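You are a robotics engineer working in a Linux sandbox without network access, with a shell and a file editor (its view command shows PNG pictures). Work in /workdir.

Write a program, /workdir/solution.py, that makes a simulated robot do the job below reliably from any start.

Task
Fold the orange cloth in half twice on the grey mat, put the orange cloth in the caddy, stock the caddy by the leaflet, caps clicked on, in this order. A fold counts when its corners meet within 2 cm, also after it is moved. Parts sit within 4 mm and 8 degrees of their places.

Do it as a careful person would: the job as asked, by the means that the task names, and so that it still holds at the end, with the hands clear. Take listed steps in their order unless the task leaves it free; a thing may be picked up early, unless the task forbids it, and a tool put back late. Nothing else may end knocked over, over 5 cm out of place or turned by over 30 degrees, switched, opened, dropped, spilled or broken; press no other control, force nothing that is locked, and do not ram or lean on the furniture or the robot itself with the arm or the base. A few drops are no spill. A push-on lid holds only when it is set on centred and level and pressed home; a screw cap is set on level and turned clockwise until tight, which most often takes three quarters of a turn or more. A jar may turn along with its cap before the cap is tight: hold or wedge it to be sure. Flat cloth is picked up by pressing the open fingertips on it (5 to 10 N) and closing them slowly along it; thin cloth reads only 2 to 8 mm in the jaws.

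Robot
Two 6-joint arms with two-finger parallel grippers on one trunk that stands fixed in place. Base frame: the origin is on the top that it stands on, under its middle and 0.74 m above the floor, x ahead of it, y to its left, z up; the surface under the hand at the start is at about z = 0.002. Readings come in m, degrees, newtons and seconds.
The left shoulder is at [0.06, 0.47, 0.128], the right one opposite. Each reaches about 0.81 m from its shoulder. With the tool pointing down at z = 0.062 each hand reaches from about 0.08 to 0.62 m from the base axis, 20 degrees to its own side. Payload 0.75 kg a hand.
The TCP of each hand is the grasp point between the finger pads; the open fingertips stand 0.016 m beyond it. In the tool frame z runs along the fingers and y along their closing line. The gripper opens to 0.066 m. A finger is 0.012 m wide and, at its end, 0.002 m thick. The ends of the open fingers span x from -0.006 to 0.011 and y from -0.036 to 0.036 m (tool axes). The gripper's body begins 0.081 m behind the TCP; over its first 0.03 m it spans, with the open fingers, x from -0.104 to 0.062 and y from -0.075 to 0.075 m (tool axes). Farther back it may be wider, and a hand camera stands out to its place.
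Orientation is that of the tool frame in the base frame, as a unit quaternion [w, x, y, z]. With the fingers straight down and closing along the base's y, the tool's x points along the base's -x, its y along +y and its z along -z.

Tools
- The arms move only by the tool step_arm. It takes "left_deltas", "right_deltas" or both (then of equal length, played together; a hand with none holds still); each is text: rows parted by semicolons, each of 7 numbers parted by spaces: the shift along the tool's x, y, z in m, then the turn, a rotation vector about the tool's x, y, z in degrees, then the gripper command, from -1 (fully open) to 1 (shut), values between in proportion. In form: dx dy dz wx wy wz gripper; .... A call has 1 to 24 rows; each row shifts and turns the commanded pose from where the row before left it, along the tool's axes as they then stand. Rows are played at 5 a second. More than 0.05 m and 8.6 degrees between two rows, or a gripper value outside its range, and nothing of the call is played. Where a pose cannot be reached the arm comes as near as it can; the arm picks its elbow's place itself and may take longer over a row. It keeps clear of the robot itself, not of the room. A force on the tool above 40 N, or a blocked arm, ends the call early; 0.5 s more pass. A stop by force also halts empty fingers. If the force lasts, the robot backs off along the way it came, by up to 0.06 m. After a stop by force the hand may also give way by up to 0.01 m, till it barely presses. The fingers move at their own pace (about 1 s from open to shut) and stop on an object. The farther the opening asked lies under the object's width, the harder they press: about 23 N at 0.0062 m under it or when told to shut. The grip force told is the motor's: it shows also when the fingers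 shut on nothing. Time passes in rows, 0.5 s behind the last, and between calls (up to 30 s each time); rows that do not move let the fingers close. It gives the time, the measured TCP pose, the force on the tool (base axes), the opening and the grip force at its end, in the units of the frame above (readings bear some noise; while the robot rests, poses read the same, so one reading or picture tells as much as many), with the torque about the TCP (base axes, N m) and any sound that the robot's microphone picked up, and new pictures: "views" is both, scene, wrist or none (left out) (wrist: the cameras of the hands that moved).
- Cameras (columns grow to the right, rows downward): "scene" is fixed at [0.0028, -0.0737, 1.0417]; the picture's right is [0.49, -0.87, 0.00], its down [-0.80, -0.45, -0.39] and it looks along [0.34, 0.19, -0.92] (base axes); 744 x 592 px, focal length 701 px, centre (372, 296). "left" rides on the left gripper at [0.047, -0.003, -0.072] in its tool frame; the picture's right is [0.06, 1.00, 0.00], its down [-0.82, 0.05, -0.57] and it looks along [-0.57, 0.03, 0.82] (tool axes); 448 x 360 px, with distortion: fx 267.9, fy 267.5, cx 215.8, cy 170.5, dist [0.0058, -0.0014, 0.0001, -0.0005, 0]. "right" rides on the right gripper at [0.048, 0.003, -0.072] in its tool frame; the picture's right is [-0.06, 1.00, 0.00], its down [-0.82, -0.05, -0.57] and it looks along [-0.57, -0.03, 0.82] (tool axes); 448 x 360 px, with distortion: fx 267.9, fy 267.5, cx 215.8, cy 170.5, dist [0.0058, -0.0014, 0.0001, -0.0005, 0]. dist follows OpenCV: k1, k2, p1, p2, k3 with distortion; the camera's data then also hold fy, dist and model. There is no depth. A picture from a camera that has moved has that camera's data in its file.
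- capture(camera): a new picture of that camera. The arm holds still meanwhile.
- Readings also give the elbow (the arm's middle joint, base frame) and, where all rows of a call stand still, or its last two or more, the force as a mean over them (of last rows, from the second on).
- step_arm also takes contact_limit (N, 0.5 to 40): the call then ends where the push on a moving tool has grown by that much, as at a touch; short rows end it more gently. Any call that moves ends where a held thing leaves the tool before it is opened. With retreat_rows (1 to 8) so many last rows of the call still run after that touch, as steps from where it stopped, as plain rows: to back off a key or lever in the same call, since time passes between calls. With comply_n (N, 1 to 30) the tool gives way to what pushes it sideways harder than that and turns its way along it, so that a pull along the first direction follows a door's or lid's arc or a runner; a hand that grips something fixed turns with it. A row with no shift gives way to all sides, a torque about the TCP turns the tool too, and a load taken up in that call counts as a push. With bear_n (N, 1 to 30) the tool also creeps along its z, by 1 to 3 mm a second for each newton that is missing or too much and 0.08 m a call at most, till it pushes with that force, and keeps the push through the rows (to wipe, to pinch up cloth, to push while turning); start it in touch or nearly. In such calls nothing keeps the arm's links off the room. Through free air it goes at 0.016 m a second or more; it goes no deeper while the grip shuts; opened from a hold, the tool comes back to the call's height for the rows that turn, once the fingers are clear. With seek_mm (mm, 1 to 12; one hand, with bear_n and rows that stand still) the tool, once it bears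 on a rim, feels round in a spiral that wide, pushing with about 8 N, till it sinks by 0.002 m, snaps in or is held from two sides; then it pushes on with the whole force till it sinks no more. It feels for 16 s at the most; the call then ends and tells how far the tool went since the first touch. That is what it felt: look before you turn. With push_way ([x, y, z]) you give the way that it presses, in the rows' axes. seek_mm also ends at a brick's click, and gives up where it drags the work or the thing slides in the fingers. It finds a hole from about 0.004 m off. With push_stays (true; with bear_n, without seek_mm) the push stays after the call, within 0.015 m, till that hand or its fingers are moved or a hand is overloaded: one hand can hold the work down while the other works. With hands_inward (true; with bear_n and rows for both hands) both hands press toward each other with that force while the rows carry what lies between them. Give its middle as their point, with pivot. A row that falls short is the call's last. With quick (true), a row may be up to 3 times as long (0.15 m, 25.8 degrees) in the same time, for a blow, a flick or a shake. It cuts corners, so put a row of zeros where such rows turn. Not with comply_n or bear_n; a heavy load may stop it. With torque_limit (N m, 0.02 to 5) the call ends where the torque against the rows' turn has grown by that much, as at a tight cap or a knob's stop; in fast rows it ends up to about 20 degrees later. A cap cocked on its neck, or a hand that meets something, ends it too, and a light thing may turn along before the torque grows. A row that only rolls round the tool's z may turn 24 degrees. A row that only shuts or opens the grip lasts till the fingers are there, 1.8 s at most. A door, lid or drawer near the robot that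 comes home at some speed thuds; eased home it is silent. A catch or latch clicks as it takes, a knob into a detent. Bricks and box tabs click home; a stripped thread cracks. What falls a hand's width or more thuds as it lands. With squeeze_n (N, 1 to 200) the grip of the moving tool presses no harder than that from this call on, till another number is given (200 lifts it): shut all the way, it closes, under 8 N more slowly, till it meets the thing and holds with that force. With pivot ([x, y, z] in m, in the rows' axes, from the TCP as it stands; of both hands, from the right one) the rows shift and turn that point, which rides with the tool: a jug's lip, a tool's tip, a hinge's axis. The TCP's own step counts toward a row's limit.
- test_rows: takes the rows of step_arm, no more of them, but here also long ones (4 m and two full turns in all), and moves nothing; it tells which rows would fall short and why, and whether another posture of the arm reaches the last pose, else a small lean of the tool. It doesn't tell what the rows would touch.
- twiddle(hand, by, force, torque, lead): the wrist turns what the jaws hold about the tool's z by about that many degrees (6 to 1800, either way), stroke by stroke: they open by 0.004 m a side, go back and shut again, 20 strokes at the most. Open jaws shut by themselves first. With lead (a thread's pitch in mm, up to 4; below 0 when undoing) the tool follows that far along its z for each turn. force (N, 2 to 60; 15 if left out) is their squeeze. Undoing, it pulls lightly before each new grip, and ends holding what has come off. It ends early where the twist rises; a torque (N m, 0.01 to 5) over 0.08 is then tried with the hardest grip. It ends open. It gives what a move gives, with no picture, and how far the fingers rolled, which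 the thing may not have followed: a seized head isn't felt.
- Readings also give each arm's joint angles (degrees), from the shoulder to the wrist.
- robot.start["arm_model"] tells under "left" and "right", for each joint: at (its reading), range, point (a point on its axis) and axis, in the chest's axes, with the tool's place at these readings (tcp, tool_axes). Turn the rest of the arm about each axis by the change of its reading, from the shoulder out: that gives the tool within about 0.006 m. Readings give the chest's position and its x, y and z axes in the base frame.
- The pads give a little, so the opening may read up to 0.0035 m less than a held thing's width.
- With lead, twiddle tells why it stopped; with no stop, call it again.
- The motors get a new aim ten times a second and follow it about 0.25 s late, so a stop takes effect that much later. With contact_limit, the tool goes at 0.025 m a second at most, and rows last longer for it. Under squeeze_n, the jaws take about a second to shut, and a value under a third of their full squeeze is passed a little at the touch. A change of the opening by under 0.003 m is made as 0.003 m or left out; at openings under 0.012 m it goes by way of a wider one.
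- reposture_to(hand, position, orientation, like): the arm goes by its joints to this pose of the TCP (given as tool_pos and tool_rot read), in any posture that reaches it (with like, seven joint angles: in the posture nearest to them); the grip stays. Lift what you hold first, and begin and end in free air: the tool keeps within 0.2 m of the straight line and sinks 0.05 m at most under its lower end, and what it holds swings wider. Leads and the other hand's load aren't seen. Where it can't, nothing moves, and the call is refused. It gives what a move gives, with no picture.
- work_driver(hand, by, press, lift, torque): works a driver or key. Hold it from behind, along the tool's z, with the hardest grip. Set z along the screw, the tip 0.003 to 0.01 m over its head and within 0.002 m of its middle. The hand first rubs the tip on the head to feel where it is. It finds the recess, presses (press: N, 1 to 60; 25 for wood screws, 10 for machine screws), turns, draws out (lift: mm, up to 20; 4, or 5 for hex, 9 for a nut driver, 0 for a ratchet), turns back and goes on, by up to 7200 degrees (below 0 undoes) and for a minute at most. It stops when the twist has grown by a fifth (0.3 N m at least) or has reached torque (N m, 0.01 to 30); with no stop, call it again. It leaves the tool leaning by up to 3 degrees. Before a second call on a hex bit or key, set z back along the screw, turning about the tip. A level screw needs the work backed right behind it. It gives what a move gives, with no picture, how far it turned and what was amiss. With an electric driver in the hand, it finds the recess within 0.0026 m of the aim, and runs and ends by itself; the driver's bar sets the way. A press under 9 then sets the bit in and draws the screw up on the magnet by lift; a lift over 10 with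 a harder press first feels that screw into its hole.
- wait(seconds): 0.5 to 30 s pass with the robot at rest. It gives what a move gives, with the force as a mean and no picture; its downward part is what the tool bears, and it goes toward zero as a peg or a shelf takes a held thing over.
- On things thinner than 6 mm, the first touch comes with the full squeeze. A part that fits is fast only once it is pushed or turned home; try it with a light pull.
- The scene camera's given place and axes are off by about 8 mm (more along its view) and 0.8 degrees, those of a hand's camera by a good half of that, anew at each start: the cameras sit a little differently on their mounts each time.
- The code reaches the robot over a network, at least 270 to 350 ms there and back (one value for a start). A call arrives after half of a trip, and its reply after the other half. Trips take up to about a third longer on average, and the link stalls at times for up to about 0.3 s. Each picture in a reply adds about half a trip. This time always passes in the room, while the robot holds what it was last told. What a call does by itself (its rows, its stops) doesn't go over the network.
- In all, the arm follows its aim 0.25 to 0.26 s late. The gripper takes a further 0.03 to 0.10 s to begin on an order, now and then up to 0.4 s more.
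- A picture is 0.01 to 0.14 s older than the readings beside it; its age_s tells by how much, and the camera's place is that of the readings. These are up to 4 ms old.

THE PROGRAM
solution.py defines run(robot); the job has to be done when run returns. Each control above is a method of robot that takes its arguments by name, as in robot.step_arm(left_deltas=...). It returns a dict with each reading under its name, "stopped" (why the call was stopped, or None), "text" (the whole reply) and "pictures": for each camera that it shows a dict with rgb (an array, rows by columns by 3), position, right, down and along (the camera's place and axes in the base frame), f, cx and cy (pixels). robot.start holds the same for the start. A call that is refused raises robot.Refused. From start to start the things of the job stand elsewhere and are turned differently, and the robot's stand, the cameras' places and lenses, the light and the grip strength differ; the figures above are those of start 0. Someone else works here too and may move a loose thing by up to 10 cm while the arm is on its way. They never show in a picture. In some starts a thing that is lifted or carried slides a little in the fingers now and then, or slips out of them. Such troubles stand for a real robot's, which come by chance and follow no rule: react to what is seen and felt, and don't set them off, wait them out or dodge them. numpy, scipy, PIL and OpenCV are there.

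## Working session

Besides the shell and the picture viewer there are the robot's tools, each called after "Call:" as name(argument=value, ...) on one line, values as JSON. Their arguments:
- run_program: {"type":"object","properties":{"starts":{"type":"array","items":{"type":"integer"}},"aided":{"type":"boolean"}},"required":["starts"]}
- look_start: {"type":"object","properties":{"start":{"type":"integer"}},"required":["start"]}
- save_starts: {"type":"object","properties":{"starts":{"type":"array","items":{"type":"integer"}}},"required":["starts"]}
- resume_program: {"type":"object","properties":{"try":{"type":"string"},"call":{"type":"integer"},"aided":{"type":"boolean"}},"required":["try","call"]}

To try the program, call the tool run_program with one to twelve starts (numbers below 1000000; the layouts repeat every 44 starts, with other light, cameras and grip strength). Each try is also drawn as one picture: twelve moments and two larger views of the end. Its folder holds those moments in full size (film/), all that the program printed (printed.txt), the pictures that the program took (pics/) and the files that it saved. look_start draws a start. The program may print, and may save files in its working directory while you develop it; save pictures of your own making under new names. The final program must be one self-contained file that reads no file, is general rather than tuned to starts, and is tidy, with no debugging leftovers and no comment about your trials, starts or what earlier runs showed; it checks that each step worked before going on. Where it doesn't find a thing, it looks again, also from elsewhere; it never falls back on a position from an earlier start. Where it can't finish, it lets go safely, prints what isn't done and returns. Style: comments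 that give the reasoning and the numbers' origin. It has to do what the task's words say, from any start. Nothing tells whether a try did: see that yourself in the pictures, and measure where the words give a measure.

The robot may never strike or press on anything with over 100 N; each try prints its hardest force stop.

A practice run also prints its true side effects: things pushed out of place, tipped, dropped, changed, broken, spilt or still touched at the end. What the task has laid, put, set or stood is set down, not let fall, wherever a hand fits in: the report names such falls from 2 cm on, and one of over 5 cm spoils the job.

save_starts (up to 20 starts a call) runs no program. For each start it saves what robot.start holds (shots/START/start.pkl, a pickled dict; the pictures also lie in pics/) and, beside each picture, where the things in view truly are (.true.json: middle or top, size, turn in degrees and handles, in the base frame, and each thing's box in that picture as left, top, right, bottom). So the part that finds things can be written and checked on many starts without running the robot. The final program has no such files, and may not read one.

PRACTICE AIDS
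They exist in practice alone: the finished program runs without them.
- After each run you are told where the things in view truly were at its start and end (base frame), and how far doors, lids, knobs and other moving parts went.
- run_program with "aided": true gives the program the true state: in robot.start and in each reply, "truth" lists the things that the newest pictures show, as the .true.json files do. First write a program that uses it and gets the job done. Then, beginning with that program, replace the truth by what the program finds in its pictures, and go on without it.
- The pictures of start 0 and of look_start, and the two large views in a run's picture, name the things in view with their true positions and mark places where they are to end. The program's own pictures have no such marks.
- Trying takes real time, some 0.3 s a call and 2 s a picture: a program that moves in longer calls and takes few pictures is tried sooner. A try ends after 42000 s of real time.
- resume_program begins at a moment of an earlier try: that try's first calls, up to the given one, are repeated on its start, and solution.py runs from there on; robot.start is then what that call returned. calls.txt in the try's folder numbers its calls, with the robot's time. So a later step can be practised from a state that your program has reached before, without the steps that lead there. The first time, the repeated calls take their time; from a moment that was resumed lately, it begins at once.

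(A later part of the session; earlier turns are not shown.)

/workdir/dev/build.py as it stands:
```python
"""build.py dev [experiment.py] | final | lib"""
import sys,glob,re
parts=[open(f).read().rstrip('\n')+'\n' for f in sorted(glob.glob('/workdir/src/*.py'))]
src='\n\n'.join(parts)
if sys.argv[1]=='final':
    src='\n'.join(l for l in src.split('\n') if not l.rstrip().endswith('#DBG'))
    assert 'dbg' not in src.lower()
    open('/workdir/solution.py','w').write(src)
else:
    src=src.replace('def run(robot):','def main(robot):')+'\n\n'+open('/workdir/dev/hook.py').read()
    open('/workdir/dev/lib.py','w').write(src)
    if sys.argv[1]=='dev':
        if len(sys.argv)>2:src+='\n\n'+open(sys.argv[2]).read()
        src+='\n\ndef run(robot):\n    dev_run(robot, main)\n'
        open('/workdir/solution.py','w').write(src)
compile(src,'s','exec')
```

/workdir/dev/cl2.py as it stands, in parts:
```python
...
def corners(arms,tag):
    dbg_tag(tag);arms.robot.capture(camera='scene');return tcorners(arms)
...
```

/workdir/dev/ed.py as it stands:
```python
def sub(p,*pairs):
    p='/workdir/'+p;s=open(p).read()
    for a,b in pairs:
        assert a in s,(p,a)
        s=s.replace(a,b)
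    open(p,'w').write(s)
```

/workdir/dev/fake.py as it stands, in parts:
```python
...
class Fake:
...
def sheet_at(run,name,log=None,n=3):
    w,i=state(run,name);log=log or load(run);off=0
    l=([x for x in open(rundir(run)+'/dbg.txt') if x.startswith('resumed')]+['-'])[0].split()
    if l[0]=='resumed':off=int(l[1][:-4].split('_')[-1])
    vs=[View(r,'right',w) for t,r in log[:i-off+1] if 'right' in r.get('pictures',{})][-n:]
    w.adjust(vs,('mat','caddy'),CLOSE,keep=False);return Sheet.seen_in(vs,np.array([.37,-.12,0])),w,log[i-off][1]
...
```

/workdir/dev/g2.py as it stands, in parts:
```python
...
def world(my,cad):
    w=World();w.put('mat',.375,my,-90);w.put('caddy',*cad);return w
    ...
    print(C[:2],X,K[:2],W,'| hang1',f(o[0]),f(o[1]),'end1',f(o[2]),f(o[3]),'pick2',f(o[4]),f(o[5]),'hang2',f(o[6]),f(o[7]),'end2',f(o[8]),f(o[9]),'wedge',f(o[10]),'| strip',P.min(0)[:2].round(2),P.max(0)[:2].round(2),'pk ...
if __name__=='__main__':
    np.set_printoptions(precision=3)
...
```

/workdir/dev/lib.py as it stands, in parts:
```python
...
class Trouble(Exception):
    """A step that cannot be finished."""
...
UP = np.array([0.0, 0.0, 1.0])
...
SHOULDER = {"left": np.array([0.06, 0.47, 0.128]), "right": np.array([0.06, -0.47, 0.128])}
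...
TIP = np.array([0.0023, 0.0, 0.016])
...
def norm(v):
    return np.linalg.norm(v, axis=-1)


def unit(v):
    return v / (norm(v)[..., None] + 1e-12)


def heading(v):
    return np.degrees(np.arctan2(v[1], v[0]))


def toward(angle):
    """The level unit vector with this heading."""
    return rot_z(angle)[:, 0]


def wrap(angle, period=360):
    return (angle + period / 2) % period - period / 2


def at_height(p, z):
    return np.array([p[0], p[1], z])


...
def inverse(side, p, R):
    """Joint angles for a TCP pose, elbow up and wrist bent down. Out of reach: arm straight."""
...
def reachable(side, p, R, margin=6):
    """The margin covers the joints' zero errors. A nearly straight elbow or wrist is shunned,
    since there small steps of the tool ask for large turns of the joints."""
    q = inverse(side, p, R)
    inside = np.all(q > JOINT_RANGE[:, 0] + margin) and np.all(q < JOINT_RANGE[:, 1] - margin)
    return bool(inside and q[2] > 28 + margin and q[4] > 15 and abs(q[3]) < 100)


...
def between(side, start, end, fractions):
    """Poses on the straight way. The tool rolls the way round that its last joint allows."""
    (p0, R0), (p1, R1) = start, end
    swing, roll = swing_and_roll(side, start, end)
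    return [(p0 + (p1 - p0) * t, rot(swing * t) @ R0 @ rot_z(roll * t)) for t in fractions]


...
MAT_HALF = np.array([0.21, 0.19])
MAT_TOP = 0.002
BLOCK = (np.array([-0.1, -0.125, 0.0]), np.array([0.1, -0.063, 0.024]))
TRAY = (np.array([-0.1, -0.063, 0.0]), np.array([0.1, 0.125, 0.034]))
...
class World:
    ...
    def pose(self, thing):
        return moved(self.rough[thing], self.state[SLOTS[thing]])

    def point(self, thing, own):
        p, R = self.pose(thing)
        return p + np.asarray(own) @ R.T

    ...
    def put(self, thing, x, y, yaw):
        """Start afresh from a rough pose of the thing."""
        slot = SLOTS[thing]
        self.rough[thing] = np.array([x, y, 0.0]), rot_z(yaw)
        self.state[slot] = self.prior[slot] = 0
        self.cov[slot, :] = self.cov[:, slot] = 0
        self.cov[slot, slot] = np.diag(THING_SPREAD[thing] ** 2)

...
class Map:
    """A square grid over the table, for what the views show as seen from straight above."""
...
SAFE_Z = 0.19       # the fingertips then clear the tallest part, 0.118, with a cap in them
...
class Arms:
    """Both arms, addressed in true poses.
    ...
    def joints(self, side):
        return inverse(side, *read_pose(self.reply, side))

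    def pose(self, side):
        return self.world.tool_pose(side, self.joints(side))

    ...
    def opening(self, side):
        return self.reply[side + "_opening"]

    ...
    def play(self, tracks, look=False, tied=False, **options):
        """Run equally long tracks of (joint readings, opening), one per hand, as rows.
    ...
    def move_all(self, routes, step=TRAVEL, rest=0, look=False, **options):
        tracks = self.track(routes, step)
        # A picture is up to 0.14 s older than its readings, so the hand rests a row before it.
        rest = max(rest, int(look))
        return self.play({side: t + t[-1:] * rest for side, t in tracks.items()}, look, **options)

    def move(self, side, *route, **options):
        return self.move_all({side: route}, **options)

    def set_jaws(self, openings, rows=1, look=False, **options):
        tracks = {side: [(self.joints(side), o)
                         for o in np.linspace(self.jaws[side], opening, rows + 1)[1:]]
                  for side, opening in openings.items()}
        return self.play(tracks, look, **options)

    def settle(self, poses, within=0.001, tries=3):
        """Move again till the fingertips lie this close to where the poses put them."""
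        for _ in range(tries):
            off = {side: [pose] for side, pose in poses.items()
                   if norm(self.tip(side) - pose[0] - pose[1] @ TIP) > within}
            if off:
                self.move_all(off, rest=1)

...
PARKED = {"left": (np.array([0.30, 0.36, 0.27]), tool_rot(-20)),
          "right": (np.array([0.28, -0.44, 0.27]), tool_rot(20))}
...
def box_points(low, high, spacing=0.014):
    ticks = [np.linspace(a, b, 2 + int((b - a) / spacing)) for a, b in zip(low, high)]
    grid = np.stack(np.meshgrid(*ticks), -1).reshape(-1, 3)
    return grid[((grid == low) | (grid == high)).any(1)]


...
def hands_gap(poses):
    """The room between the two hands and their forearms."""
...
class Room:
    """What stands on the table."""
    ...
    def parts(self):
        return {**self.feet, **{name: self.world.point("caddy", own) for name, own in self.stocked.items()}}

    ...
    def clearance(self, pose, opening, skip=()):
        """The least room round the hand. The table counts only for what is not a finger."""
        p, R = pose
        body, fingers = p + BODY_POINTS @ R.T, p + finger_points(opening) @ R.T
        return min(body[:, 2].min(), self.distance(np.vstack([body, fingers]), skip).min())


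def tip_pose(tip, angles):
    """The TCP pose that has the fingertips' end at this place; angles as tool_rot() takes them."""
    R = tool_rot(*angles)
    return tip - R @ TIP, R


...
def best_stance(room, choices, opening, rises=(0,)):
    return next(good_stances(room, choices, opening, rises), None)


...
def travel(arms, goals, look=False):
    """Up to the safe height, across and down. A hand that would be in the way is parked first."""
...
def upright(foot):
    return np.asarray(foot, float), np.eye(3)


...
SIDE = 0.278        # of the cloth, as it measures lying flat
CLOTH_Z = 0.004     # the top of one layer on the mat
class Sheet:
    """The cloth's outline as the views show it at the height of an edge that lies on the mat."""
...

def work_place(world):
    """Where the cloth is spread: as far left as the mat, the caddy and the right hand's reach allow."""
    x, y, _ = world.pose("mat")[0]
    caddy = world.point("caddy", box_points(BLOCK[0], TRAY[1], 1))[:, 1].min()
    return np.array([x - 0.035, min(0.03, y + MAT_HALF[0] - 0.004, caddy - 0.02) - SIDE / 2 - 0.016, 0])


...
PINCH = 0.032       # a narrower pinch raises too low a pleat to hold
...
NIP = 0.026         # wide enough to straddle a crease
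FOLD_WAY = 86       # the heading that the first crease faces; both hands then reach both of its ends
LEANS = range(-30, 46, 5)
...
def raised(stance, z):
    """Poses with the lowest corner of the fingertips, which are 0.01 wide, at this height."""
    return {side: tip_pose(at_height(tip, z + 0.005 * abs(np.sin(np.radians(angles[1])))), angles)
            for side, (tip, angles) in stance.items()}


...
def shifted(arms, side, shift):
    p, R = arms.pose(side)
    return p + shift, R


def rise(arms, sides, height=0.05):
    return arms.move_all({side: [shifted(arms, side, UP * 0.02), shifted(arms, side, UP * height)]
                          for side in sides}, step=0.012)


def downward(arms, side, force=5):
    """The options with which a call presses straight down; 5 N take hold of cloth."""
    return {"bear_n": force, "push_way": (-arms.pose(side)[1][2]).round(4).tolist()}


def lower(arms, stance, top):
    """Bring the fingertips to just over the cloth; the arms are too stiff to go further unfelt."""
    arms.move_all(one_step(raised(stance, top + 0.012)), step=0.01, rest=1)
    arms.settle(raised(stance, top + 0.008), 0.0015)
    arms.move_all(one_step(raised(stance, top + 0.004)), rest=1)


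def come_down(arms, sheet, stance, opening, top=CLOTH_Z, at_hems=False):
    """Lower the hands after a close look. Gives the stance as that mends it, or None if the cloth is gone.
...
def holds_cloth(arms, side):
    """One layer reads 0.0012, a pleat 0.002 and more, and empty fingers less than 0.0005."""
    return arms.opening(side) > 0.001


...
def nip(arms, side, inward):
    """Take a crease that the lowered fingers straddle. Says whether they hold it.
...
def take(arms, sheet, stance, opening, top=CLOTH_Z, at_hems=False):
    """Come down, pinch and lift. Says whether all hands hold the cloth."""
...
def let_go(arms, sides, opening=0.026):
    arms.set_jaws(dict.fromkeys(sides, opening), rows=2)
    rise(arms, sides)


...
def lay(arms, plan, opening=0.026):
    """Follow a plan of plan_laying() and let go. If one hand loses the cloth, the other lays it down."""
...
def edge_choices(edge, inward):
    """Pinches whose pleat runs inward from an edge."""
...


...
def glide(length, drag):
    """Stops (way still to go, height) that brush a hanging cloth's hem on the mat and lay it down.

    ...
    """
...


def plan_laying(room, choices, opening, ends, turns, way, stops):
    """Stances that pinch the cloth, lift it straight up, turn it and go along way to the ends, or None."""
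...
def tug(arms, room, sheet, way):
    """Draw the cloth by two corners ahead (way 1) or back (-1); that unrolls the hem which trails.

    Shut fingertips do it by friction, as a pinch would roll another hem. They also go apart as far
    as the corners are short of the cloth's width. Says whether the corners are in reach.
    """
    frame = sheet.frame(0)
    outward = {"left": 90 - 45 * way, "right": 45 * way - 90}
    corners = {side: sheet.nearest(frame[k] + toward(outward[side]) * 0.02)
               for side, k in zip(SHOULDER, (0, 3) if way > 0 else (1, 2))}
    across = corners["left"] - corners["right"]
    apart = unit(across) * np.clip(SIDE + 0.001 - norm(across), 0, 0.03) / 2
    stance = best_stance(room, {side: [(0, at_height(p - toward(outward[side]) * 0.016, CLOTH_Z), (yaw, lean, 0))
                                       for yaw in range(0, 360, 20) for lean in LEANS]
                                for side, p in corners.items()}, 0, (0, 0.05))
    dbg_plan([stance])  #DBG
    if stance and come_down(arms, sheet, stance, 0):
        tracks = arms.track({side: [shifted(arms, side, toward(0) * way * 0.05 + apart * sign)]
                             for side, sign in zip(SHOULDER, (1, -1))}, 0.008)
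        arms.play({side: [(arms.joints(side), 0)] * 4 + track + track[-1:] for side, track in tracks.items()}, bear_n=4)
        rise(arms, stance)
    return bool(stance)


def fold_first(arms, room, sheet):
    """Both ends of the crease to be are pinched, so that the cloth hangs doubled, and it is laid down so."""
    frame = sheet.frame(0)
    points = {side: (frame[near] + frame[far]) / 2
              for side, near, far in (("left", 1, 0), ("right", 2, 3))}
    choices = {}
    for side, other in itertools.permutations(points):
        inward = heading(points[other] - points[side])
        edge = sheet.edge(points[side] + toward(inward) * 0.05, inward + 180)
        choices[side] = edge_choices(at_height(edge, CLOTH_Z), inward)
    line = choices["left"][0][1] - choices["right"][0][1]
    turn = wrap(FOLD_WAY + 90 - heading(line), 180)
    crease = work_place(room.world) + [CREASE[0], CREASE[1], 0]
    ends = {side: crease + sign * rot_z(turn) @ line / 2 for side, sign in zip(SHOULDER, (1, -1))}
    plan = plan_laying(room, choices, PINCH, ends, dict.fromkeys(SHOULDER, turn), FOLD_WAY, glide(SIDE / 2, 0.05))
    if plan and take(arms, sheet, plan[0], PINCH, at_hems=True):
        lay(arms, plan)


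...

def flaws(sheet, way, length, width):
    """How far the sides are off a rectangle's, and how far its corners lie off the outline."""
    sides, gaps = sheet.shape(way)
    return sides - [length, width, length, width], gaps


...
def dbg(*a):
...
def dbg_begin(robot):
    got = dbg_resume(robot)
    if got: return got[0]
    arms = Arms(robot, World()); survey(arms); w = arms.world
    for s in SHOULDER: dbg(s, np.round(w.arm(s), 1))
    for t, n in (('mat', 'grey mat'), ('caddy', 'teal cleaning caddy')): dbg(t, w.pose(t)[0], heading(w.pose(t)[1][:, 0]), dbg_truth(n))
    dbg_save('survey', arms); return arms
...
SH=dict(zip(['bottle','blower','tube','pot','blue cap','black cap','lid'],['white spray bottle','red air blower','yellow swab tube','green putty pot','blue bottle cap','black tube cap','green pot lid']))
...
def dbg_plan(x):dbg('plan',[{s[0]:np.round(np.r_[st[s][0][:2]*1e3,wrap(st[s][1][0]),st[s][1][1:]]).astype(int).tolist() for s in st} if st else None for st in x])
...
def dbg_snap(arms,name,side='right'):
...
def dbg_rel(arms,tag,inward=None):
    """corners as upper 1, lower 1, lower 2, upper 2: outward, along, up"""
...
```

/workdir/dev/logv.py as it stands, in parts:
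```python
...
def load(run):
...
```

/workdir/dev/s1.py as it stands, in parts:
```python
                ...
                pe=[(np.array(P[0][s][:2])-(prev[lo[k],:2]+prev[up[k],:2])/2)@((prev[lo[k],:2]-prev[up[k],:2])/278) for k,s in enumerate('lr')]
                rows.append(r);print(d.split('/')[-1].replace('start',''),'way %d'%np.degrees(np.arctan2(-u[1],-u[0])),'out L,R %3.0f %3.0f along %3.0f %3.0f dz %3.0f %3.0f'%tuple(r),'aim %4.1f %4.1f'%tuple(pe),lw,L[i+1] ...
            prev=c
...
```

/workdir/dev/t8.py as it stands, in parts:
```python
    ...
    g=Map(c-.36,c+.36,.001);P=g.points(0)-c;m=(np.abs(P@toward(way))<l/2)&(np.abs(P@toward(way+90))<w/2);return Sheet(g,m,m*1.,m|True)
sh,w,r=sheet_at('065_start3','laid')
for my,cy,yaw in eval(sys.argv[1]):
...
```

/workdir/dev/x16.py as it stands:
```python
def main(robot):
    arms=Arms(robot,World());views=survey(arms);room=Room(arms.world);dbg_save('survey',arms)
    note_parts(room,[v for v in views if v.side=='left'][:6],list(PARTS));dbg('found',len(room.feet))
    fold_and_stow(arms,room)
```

View /workdir/dev/v/a.png

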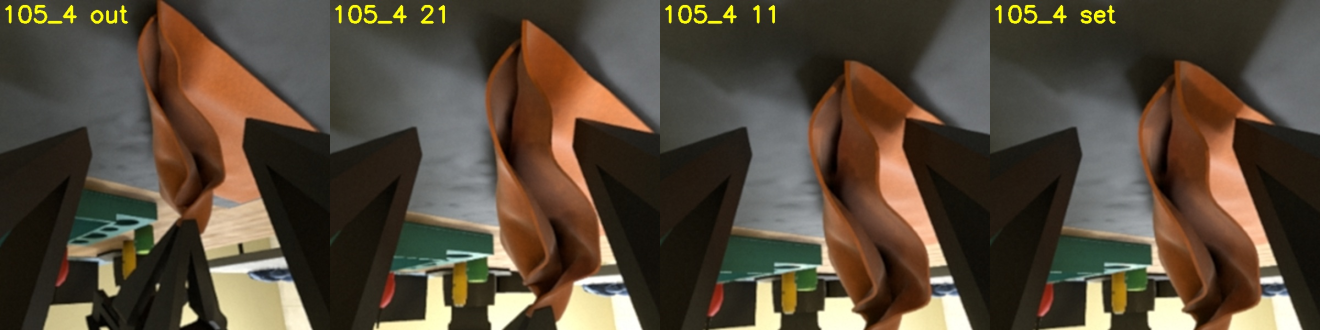

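```bash
cd /workdir; for s in 5 7 8; do echo == $s; awk '/^rel shut/{p=1} /^rel laid/{p=0} p' runs/103_start$s/dbg.txt | grep " [lr] n" | sed "s/, / /g; s/'//g; s/  */ /g; s/push_way.*//" | cut -c1-130; done
```

```text
== 5
113 335 l n24 [ 0.2614 -0.0076 0.0446] e [-5.3 -0.8 -7.6 0.4 0.3 -0.3] F [0.2 -2.6 2.3] op 0.002 19.0 
113 335 r n24 [ 0.2456 -0.1113 0.0487] e [-1.5 0.6 0.5 0.3 0.1 0.1] F [-0.6 -1.4 0.0] op 0.0025 19.1 
114 337 l n6 [ 0.24 -0.0057 0.0173] e [-4.5 -0. -6.7 0.2 0.3 -0. ] F [0.4 -2.3 3.3] op 0.002 19.1 
114 337 r n6 [ 0.2151 -0.1082 0.0167] e [-0.8 2. 2.7 0.5 -0.2 0.1] F [0.0 3.1 1.0] op 0.0025 18.9 
116 339 l n1 [ 0.24 -0.0058 0.0145] e [-0. -0.1 -2.8 0. 0. 0.1] F [0.5 3.3 8.3] op 0.0255 0.1 
116 339 r n1 [ 0.2143 -0.1084 0.0173] e [-0.8 -0.2 0.6 -0.1 -0.1 0. ] F [0.7 -1.6 -3.0] op 0.0126 0.0 
117 340 r n4 [ 0.2234 -0.1097 0.0235] e [-0.1 -0.7 -3. -0.2 -0. -0.1] F [0.4 -0.5 -3.9] op 0.0403 0.1 
118 344 l n14 [ 0.2369 -0.0049 0.1269] e [-3.1 0.6 -7.4 0.9 0.4 -0.2] F [-0.4 -0.7 -4.0] op 0.026 0.0 
118 344 r n14 [ 0.2056 -0.1103 0.0847] e [ 2.1 -1.6 1.2 0. -0.1 -0.1] F [0.0 0.0 -3.7] op 0.0403 0.0 
== 7
139 437 l n24 [ 0.2628 -0.0088 0.0486] e [-4. -0.9 -3.6 0. 0.3 -0.4] F [-0.4 -3.2 2.8] op 0.002 20.1 
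139 437 r n24 [ 0.248 -0.112 0.0448] e [-1.5 1.7 -3.5 0.4 -0.4 0.1] F [-0.2 -2.3 0.0] op 0.0025 20.2 
140 439 l n6 [ 0.2391 -0.0079 0.0199] e [-5.4 -1.5 -4.1 0.4 0.4 0.1] F [-0.4 -2.4 1.8] op 0.002 19.7 
140 439 r n6 [ 0.2178 -0.1101 0.0105] e [-0.5 1.6 -3.6 0.2 -0.3 0.1] F [-0.9 1.5 3.4] op 0.0025 20.9 
142 441 l n1 [ 0.2372 -0.0069 0.0144] e [-1.9 1. -5.5 0.5 0.5 0.3] F [-0.9 3.2 1.6] op 0.0259 0.2 
142 441 r n1 [ 0.219 -0.1096 0.0105] e [ 1.2 0.5 -0.1 -0.1 -0.5 0.4] F [-2.4 -8.1 13.7] op 0.0116 0.1 
143 443 r n4 [ 0.2304 -0.1103 0.0194] e [ 2.2 -0.1 -0.4 0.3 -0.1 -0.7] F [-0.2 0.2 0.2] op 0.0393 0.0 
144 447 l n14 [ 0.2354 -0.0062 0.131 ] e [-1.7 0.7 -3.2 0.1 0.1 -0.3] F [0.1 -0.5 -3.8] op 0.026 0.0 
144 447 r n14 [ 0.2086 -0.1097 0.0735] e [-1.8 -0.6 -5.9 -0.3 0.4 -0.1] F [-0.3 0.0 -3.2] op 0.0396 0.1 
== 8
 99 302 l n24 [0.2576 0.015 0.0484] e [-7. -1.2 -3.8 0.6 0.4 -0.4] F [0.7 -1.2 2.8] op 0.0022 18.5 
 99 302 r n24 [ 0.2511 -0.0876 0.0493] e [ 1.1 1.4 1.1 0.5 0.1 -0.1] F [0.5 -0.9 0.9] op 0.0024 19.8 
100 305 l n6 [0.2361 0.0163 0.0216] e [-6.2 -0.6 -2.4 0.3 0.5 -0.6] F [0.2 -0.7 2.9] op 0.0022 18.5 
100 305 r n6 [ 0.2199 -0.0881 0.0132] e [ 1.1 -0.1 -0.8 -0.1 -0.2 -0.4] F [-0.8 -0.7 1.9] op 0.0024 20.5 
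102 307 l n1 [0.2304 0.0166 0.0184] e [-5.6 0. -3.1 0.9 0.6 -0.3] F [-0.2 0.5 1.1] op 0.0262 0.0 
102 307 r n1 [ 0.2203 -0.0879 0.0119] e [ 0.4 0.3 -1.4 -0.1 -0.2 -0.1] F [0.4 -2.1 0.9] op 0.0122 0.1 
103 309 r n4 [ 0.2303 -0.0889 0.0206] e [ 0.9 -0.6 -0.4 -0.2 0.3 -0. ] F [0.5 1.5 -3.3] op 0.0397 0.0 
104 312 l n14 [0.2291 0.019 0.1352] e [-1. 2. -2.7 0.3 0.1 -0.5] F [0.6 -0.8 -2.4] op 0.0262 0.2 
104 312 r n14 [ 0.2096 -0.0891 0.0794] e [-0.8 -0.9 -1.3 0.1 -0.4 -0. ] F [0.6 1.0 -4.0] op 0.0397 0.2 
```

```bash
cd /workdir; cat dev/ed.py; python - <<'E'
s=open('src/g_fold.py').read()
a=s.index('def fold_first(');b=s.index('def flaws(')
new='''def strip_places(world):
    """Frames where the strip may be laid, the best first.

    Both hands have to reach its far end, so it lies as far left as it may: on the mat, and with
    room for a finger between the far end of its crease and the caddy.
    """
    mat = world.pose("mat")[0]
    edge = mat[1] + MAT_HALF[0] - 0.006
    for way, less in sorted(itertools.product((84, 78, 90, 72, 96), (0, 0.015, 0.03, 0.045, 0.06)),
                            key=lambda option: abs(option[0] - 82) + 400 * option[1]):
        length, width = toward(way - 90) * SIDE, toward(way) * (SIDE / 2 + 0.005)
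        frame = np.array([width, 0 * width, length, length + width])
        ahead = mat[0] - MAT_HALF[1] + 0.016 - frame[:, 0].min()
        left = min(edge - frame[:, 1].max(), min(0.015, caddy_side(world) - 0.058) - frame[3, 1])
        yield frame + [ahead, left - less, MAT_TOP]


def fold_first(arms, room, sheet):
    """Both ends of the crease to be are pinched, so that the cloth hangs doubled, and it is laid down so."""
    frame = sheet.frame(0)
    # The near half comes to lie on top, and would come out 0.006 too long if pinched at the middle.
    points = {side: (frame[near] + frame[far]) / 2 + unit(frame[near] - frame[far]) * 0.003
              for side, near, far in (("left", 1, 0), ("right", 2, 3))}
    choices = {}
    for side, other in itertools.permutations(points):
        inward = heading(points[other] - points[side])
        edge = sheet.edge(points[side] + toward(inward) * 0.05, inward + 180)
        choices[side] = edge_choices(at_height(edge, CLOTH_Z), inward)
    line = choices["left"][0][1] - choices["right"][0][1]
    for strip in strip_places(room.world):
        along, across = strip_axes(strip)
        if not all(plan_second(room, strip + [0.004, off, 0]) for off in (0.006, -0.006)):
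            continue
        turn = wrap(heading(along) - heading(line))
        middle = (strip[0] + strip[3]) / 2 - across * 0.015     # the crease falls beyond the fingers
        ends = {side: middle + sign * along * norm(line) / 2 for side, sign in zip(SHOULDER, (1, -1))}
        plan = plan_laying(room, choices, PINCH, ends, dict.fromkeys(SHOULDER, turn), heading(across), glide(SIDE / 2, 0.05))
        if plan:
            dbg("## way", round(heading(across)), (strip[[0, 3], :2] * 1e3).round().astype(int).tolist())  #DBG
            if take(arms, sheet, plan[0], PINCH, at_hems=True):
                lay(arms, plan)
            return
    raise Trouble("there is no room to fold the cloth")


GU=.029;GV=.032;LV=.042;PAT=.018;CZ=.015;CI=.04;CO=.005;RZ=.018


def strip_axes(frame):
    """Along the strip toward the robot, and across it from the hems to the crease."""
    near_crease, near_hems, far_hems, far_crease = frame
    return unit(near_hems - far_hems + near_crease - far_crease), unit(near_crease - near_hems + far_crease - far_hems)


def plan_page(room, frame):
    """Routes on which the hands turn the strip's far half over like a page, or None.

    The right one banks, so that what it holds is nearly turned over, and the left one tilts away
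    from it as the parts leave room. They stop short by as much cloth as lies in and round their fingers.
    """
    def usable(side, pose):
        return reachable(side, *pose) and room.clearance(pose, 0.04) > 0.012

    def beside(other, back, z, ahead):
        tip = at_height(frame[0] - across * 0.012 - along * back, z)
        tilts = sorted(itertools.product(range(0, 41, 8), range(2, 45, 8)), key=lambda t: t[0] + abs(t[1] - 35))
        poses = (tip_pose(tip, (heading(-along), ahead - less, -tilt)) for less, tilt in tilts)
        return next((pose for pose in poses if usable("left", pose) and hands_gap({"left": pose, "right": other}) > 0.012), None)

    along, across = strip_axes(frame)
    for bank, lean in ((40, 0), (36, 5), (30, 10)):
        right = [tip_pose(at_height(frame[1] + across * GU - along * back, z), (heading(across), lean + more, -bank * share))
                 for back, z, more, share in ((0.21, 0.06, 28, -0.25), (0.16, 0.088, 24, 0), (0.115, 0.085, 18, 0.35),
                                              (0.07, 0.055, 6, 0.85), (GV + 0.005, 0.03, 0, 1), (GV, RZ, 0, 1))]
        if all(usable("right", pose) for pose in right):
            left = [beside(other, *stop) for other, stop in zip(right, (
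                (0.185, 0.074, 15), (0.15, 0.083, 8), (0.11, 0.08, 0), (0.07, 0.054, -4), (LV + 0.005, 0.031, -5), (LV, 0.02, -5)))]
            if all(left):
                return {"left": left, "right": right}
    return None


def plan_second(room, frame):
    """The left hand's stance at the far end of the crease, and the routes of plan_page(); or None."""
    along, across = strip_axes(frame)
    # The crease is a loop about 0.01 high, which the views from the hems' side show 0.004 too far out.
    choices = [(2 * off + 1000 * inset + 3 * max(0, bank - 6), frame[3] + along * inset - across * 0.004, (heading(-along) - off, lean, -bank))
               for inset in (0.01, 0.02) for off in (0, 10, 20, 30) for lean in range(0, 46, 5) for bank in (0, 6, 12, 18)]
    stance = best_stance(room, {"left": choices}, NIP, (0, 0.05))
    page = stance and plan_page(room, frame)
    dbg_second(stance, page)  #DBG
    return page and (stance, page)


def wall_route(frame, stance, turned):
    """The left hand's arc about the diagonal from the far hems' corner, to 5 degrees past upright."""
    along, across = strip_axes(frame)
    diagonal, outward = unit(along + across), unit(across - along)
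    tip = stance[0] - across * NIP / 2 + along * 0.005
    foot = frame[2] + diagonal * ((tip - frame[2]) @ diagonal)
    radius = (tip - foot) @ outward - 0.008     # the cloth bends round rather than sharply
    route = [tip_pose(at_height(tip, 0.018), stance[1])]
    for angle, (_, R) in zip(np.radians(np.linspace(25, 95, 5)), between("left", route[0], turned, np.linspace(0.2, 1, 5))):
        route.append((foot + radius * (outward * np.cos(angle) + UP * np.sin(angle)) - R @ TIP, R))
    return route


def clamp_wall(arms, frame):
    """Lower the right hand's jaws round the wall near its foot, and shut them. Says whether they hold two layers.

    The inner finger must not touch what lies on the mat, or it drags the upper layer along.
    """
    along, across = strip_axes(frame)
    diagonal, foot = unit(along + across), frame[2] + unit(along - across) * CO
    for inset in (CI, CI + 0.008):
        outside, stance = ({"right": (foot + diagonal * way, (heading(diagonal), 35, 0))} for way in (0.006, inset))
        arms.jaws["right"] = 0.05
        arms.move("right", raised(outside, 0.07)["right"], rest=1)
        arms.move("right", raised(stance, CZ + 0.014)["right"], step=0.01, rest=1)
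        arms.settle(raised(stance, CZ + 0.008), 0.002, 2)
        arms.move("right", raised(stance, CZ)["right"], rest=1)
        dbg_snap(arms, "down"); dbg_rel(arms, "down")  #DBG
        arms.set_jaws({"right": 0}, squeeze_n=20)
        dbg("pinch", arms.opening("left"), arms.opening("right")); dbg_rel(arms, "shut")  #DBG
        if arms.opening("right") > 0.0018:
            return True
        arms.set_jaws({"right": 0.05}, rows=2)
    rise(arms, ["right"], 0.15)
    return False


def fold_second(arms, room, sheet):
    """A pinch takes only the layer on top. So the left hand lifts the far end by the crease, till it
    stands like a wall along a diagonal; there the right hand can take both layers by their faces."""
    frame = sheet.frame(FOLD_WAY) + UP * MAT_TOP
    along, across = strip_axes(frame)
    dbg_rel(arms, "start", heading(across))  #DBG
    plan = plan_second(room, frame)
    if not plan:
        return
    stance, page = plan
    dbg_plan([stance])  #DBG
    arms.jaws["right"] = 0.05
    travel(arms, {"right": tip_pose(at_height(frame[2], SAFE_Z), (heading(along + across), 35, 0))})
    if not come_down(arms, sheet, stance, NIP, 0.005):
        return
    if not nip(arms, "left", -across):
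        return let_go(arms, stance)
    wall = wall_route(frame, stance["left"], page["left"][0])
    arms.move("left", wall[0], rest=1)
    arms.move("left", *wall[1:], step=0.01, rest=1)
    if not (holds_cloth(arms, "left") and clamp_wall(arms, frame)):
        arms.move("left", *wall[-2::-1], step=0.01)
        return let_go(arms, stance)
    arms.move_all({side: route[:-1] for side, route in page.items()}, step=0.012, rest=1)
    arms.move_all({side: route[-1:] for side, route in page.items()}, step=0.006, rest=1)
    dbg_snap(arms, "low"); dbg("pinch", [arms.opening(s) for s in SHOULDER], arms.tip("right")[2].round(4))  #DBG

    # Half-open jaws would drag the flap along. They open wide, with the lower finger staying where it is.
    arms.set_jaws({"left": NIP, "right": 0.012})
    track = arms.track({"right": [shifted(arms, "right", unit(UP - along) * 0.013)]}, 0.0045)["right"]
    arms.play({"right": [(joints, opening) for (joints, _), opening in zip(track + track[-1:], np.linspace(0.012, 0.04, len(track) + 1))]})
    arms.move_all({"left": [shifted(arms, "left", UP * z) for z in (0.02, 0.05, 0.12)],
                   "right": [shifted(arms, "right", along * way + UP * z) for way, z in ((0.03, 0), (0.035, 0.03), (0.02, 0.06))]}, step=0.01)
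    dbg_rel(arms, "laid")  #DBG
    stance = {"right": (frame[1] + unit(across - along) * PAT, (heading(across - along), 0, 0))}
    arms.jaws["right"] = 0.016
    travel(arms, {"left": PARKED["left"], **raised(stance, 0.05)})
    lower(arms, stance, 0.008)
    arms.play({"right": [(arms.joints("right"), 0.016)] * 8}, **downward(arms, "right"))
    rise(arms, stance)
    dbg_rel(arms, "patted")  #DBG


'''
s=s[:a]+new+s[b:]
s=s.replace('''    if stance and come_down(arms, sheet, stance, 0):
        tracks = arms.track({side: [shifted(arms, side, toward(0) * way * 0.05 + apart * sign)]''','''    if stance and come_down(arms, sheet, stance, 0):
        # The stroke takes them 0.02 past the work place, which keeps them short of the parts.
        ahead = work_place(room.world)[0] - np.mean([p[0] for p in corners.values()])
        stroke = np.clip(SIDE / 2 + 0.02 + way * ahead, 0.025, 0.065)
        tracks = arms.track({side: [shifted(arms, side, toward(0) * way * stroke + apart * sign)]''')
open('src/g_fold.py','w').write(s)
s=open('src/f_sheet.py').read()
s=s.replace('''def work_place(world):''','''def caddy_side(world):
    """How far right the caddy reaches."""
    return world.point("caddy", box_points(BLOCK[0], TRAY[1], 1))[:, 1].min()


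def work_place(world):''').replace('''    caddy = world.point("caddy", box_points(BLOCK[0], TRAY[1], 1))[:, 1].min()
    return np.array([x - 0.035, min(0.03, y + MAT_HALF[0] - 0.004, caddy - 0.02) - SIDE''','''    return np.array([x - 0.035, min(0.03, y + MAT_HALF[0] - 0.004, caddy_side(world) - 0.02) - SIDE''')
open('src/f_sheet.py','w').write(s)
s=open('src/g_cloth.py').read()
s=s.replace("FOLD_WAY = 86       # the heading that the first crease faces; both hands then reach both of its ends","FOLD_WAY = 84       # about the heading that the first crease faces; both hands then reach both of its ends")
open('src/g_cloth.py','w').write(s)
open('dev/hook.py','a').write('''
def dbg_second(st,page):
    f=lambda R:'%d/%d'%(np.degrees(np.arcsin(R[0,2])),np.degrees(np.arcsin(R[1,2])))
    dbg('theta',st and [int(wrap(a)) for a in st['left'][1]],page and ' '.join(f(R) for _,R in page['left'])+' R '+f(page['right'][-1][1]))
''')
E
cat > dev/t10.py <<'E'
"""fold plans on the known layouts"""
import sys,json,os,time;sys.path.insert(0,'/workdir/dev')
from fake import *
import lib
OUT=[]
lib.dbg=lambda *a:OUT.append(a)
Sheet.shift_in=lambda *a:np.zeros(3);Sheet.still_in=lambda *a:True;Arms.view=lambda *a:None;lib.dbg_snap=lib.dbg_rel=lambda *a:None;lib.take=lambda *a,**k:False
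def rect(c,way,l,w):
    g=Map(c-.36,c+.36,.001);P=g.points(0)-c;m=(np.abs(P@toward(way))<l/2)&(np.abs(P@toward(way+90))<w/2);return Sheet(g,m,m*1.,m|True)
sh,w,r=sheet_at('065_start3','laid')
def layout(s):
    T={}
    for f in glob.glob(f'/workdir/shots/{s}/**/*.true.json',recursive=True):
        d=json.load(open(f)); d=d if isinstance(d,list) else d.get('things',d)
        for t in d:T[t['name']]=t
    my={1:-.045}.get(s) or T.get('grey mat',{'top':[0,-.145]})['top'][1];c=T.get('teal cleaning caddy',{'centre':[.415,my+.345],'yaw':-90})
    if s==1:c={'centre':[.42,.26],'yaw':180}
    w.put('mat',.375,my,0);w.put('caddy',*c['centre'][:2],c['yaw']);room=Room(w);room.feet={n:at_height(T[t]['centre'],0) for n,t in SH.items()};return room
if __name__=='__main__':
  for s in eval(sys.argv[1]):
    room=layout(s);OUT.clear();t=time.time()
    try:fold_first(Arms(Fake(r),w),room,rect(work_place(w)+[.015,0,0],-4,.279,.279))
    except Trouble as e:print(s,e,[o[1:] for o in OUT][:60:4]);continue
    th=[o for o in OUT if o[0]=='theta'];P=[o for o in OUT if o[0]=='plan'][-1][1]
    print(s,'%.0fs'%(time.time()-t),len(th),*OUT[-1][1:],*th[-1][1:],'| L',*[p['l'][3:] for p in P[2:]],'R',P[-1]['r'][3:])
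E
python dev/build.py lib; python dev/t10.py "range(20)" | sed 's/, / /g'
```

```text
def sub(p,*pairs):
    p='/workdir/'+p;s=open(p).read()
    for a,b in pairs:
        assert a in s,(p,a)
        s=s.replace(a,b)
    open(p,'w').write(s)
0 3s 2 84 [[216 9] [493 -20]] [-6 35 -6] 11/-34 4/-34 -3/-33 -7/-33 -24/-28 -23/-21 R 39/-3 | L [20 -45] [20 -45] [0 0] [5 0] R [-10 -15]
1 3s 2 84 [[216 44] [493 15]] [-6 35 -6] 11/-34 4/-34 -3/-33 -7/-33 -8/-33 -8/-33 R 36/1 | L [5 -45] [5 -45] [5 -45] [5 -30] R [-20 -15]
2 3s 2 84 [[216 29] [493 0]] [-6 40 0] 11/-34 4/-34 -3/-33 -7/-33 -8/-33 -8/-33 R 39/-3 | L [5 -45] [5 -45] [10 -15] [10 -15] R [-15 -15]
3 3s 2 84 [[216 44] [493 15]] [-6 30 -6] 11/-34 4/-34 -3/-33 -7/-33 -8/-33 -7/-25 R 36/1 | L [5 -45] [5 -45] [10 -15] [0 0] R [-10 -30]
4 3s 2 84 [[216 44] [493 15]] [-6 30 -6] 11/-34 4/-34 -3/-33 -7/-33 -8/-33 -8/-33 R 36/1 | L [5 -45] [5 -45] [5 -45] [5 -30] R [-20 -15]
5 3s 2 84 [[216 9] [493 -20]] [-6 35 -6] 11/-34 4/-34 -3/-33 -7/-33 -8/-33 -7/-25 R 39/-3 | L [20 -45] [20 -45] [5 -15] [5 -15] R [-10 -15]
6 3s 2 84 [[216 44] [493 15]] [-6 30 -6] 11/-34 4/-34 -3/-33 -7/-33 -8/-33 -7/-25 R 36/1 | L [5 -45] [5 -45] [5 -30] [15 -15] R [-20 -15]
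7 3s 2 84 [[216 9] [493 -20]] [-6 35 -6] 11/-34 4/-34 -3/-33 -7/-33 -8/-33 -7/-25 R 39/-3 | L [20 -45] [20 -45] [5 -15] [0 -15] R [-10 -15]
8 3s 2 84 [[216 44] [493 15]] [-6 35 -6] 11/-34 4/-34 -3/-33 -7/-33 -8/-33 -8/-33 R 36/1 | L [5 -45] [5 -45] [5 -45] [5 -45] R [-20 -15]
9 3s 2 84 [[216 44] [493 15]] [-6 30 -6] 11/-34 4/-34 -3/-33 -7/-33 -8/-33 -8/-33 R 36/1 | L [5 -45] [5 -45] [5 -30] [15 -15] R [-20 -15]
10 3s 2 84 [[216 44] [493 15]] [-6 30 -6] 11/-34 4/-34 -3/-33 -7/-33 -24/-28 -23/-21 R 36/1 | L [5 -45] [5 -45] [10 0] [10 0] R [-15 -15]
11 3s 2 84 [[216 44] [493 15]] [-6 30 -6] 11/-34 4/-34 -3/-33 -7/-33 -8/-33 -8/-33 R 36/1 | L [5 -45] [5 -45] [5 -30] [5 -30] R [-20 -15]
12 3s 2 84 [[216 44] [493 15]] [-6 30 -6] 11/-34 4/-34 -3/-33 -7/-33 -8/-33 -8/-33 R 36/1 | L [5 -45] [5 -45] [0 -30] [0 -30] R [-20 -15]
13 3s 2 84 [[216 44] [493 15]] [-6 30 -6] 11/-34 4/-34 -3/-33 -7/-33 -8/-33 -8/-33 R 36/1 | L [5 -45] [5 -45] [5 -45] [5 -45] R [-20 -15]
14 4s 4 84 [[216 -51] [493 -80]] [-26 45 0] 11/-34 4/-34 -3/-33 -7/-33 -8/-33 -7/-25 R 39/-3 | L [45 -45] [30 -45] [10 -15] [10 -15] R [-10 0]
15 3s 2 84 [[216 44] [493 15]] [-6 35 -6] 11/-34 4/-34 -3/-33 -7/-33 -8/-33 -8/-33 R 36/1 | L [5 -45] [5 -45] [5 -30] [15 -15] R [-20 -15]
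16 3s 2 84 [[216 9] [493 -20]] [-6 35 -6] 11/-34 4/-34 -3/-33 -7/-33 -8/-33 -7/-25 R 39/-3 | L [20 -45] [20 -45] [5 -15] [0 -15] R [-10 -15]
17 3s 2 84 [[216 44] [493 15]] [-6 30 -6] 11/-34 4/-34 -3/-33 -7/-33 -8/-33 -8/-33 R 36/1 | L [5 -45] [5 -45] [5 -30] [15 -15] R [-20 -15]
18 3s 2 84 [[216 44] [493 15]] [-6 30 -6] 11/-34 4/-34 -3/-33 -7/-33 -8/-33 -8/-33 R 36/1 | L [5 -45] [5 -45] [5 -45] [5 -45] R [-20 -15]
19 3s 2 84 [[216 44] [493 15]] [-6 30 -6] 11/-34 4/-34 -3/-33 -7/-33 -8/-33 -8/-33 R 36/1 | L [5 -45] [5 -45] [5 -45] [5 -30] R [-20 -15]
```

```bash
cd /workdir; cat > dev/t11.py <<'E'
from t10 import *
for my,cy,yaw in((-.145,.126,175),(-.195,.076,180),(-.195,.09,10)):
  room=layout(14);w.put('mat',.375,my,0);w.put('caddy',.394,cy,yaw);room.feet={};print('==',my,cy,caddy_side(w))
  for way in(90,84,78,72,66):
    o=[]
    for gap in(.04,.05,.06,.07):
        length, width = toward(way - 90) * SIDE, toward(way) * (SIDE / 2 + 0.005)
        f = np.array([width, 0 * width, length, length + width]);f+=[.201-f[:,0].min(),caddy_side(w)-gap-f[3,1],.002]
        p=plan_second(room,f);o.append(p and [int(wrap(a)) for a in p[0]['left'][1]]+[int(inverse('left',*tip_pose(*p[0]['left']))[2])])
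    print(way,o)
E
python dev/t11.py
```

```text
== -0.145 0.126 -0.007239911536234017
90 [None, [0, 35, -6, 41], [-10, 45, 0, 48], [-10, 40, -6, 46]]
84 [None, None, [-6, 40, -6, 44], [-16, 45, 0, 48]]
78 [None, None, None, [-12, 40, -6, 43]]
72 [None, None, None, None]
66 [None, None, None, None]
== -0.195 0.076 -0.049
90 [None, None, None, None]
84 [None, None, None, None]
78 [None, None, None, None]
72 [None, None, None, None]
66 [None, None, None, None]
== -0.195 0.09 -0.05046578689321904
90 [[-20, 35, -6, 41], [-20, 45, -6, 46], [-20, 45, -6, 40], [-30, 45, -6, 44]]
84 [[-16, 40, -6, 42], [-16, 45, -6, 38], [-26, 45, -6, 43], [-26, 45, -6, 40]]
78 [[-42, 35, 0, 41], [-22, 45, -6, 42], [-22, 45, -6, 41], [-32, 45, -6, 38]]
72 [None, None, None, None]
66 [None, None, None, None]
```

```bash
cd /workdir; python - <<'E'
import sys;sys.path.insert(0,'dev')
from ed import sub
sub('src/g_fold.py',("(0, 0.015, 0.03, 0.045, 0.06)),","np.arange(0, 0.06, 0.008)),"),("abs(option[0] - 82) + 400 * option[1]","abs(option[0] - 83) + 400 * option[1]"),("caddy_side(world) - 0.058","caddy_side(world) - 0.056"))
sub('dev/s1.py',("'aim %4.1f %4.1f'%tuple(pe),","P[-1]['l'][3:],P[-1]['r'][3:],"))
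E
python dev/build.py lib; python dev/t10.py "(14,2,0)" | sed 's/, / /g'; python dev/build.py dev dev/x16.py
```

```text
14 3s 3 84 [[216 -42] [493 -71]] [-16 45 0] 11/-34 4/-34 -3/-33 -7/-33 -8/-33 -7/-25 R 39/-3 | L [35 -45] [30 -45] [10 -15] [10 -15] R [-10 0]
2 3s 2 84 [[216 31] [493 2]] [-6 40 0] 11/-34 4/-34 -3/-33 -7/-33 -8/-33 -8/-33 R 39/-3 | L [5 -45] [5 -45] [10 -15] [10 -15] R [-15 -15]
0 3s 2 84 [[216 9] [493 -20]] [-6 35 -6] 11/-34 4/-34 -3/-33 -7/-33 -24/-28 -23/-21 R 39/-3 | L [20 -45] [20 -45] [0 0] [5 0] R [-10 -15]
```

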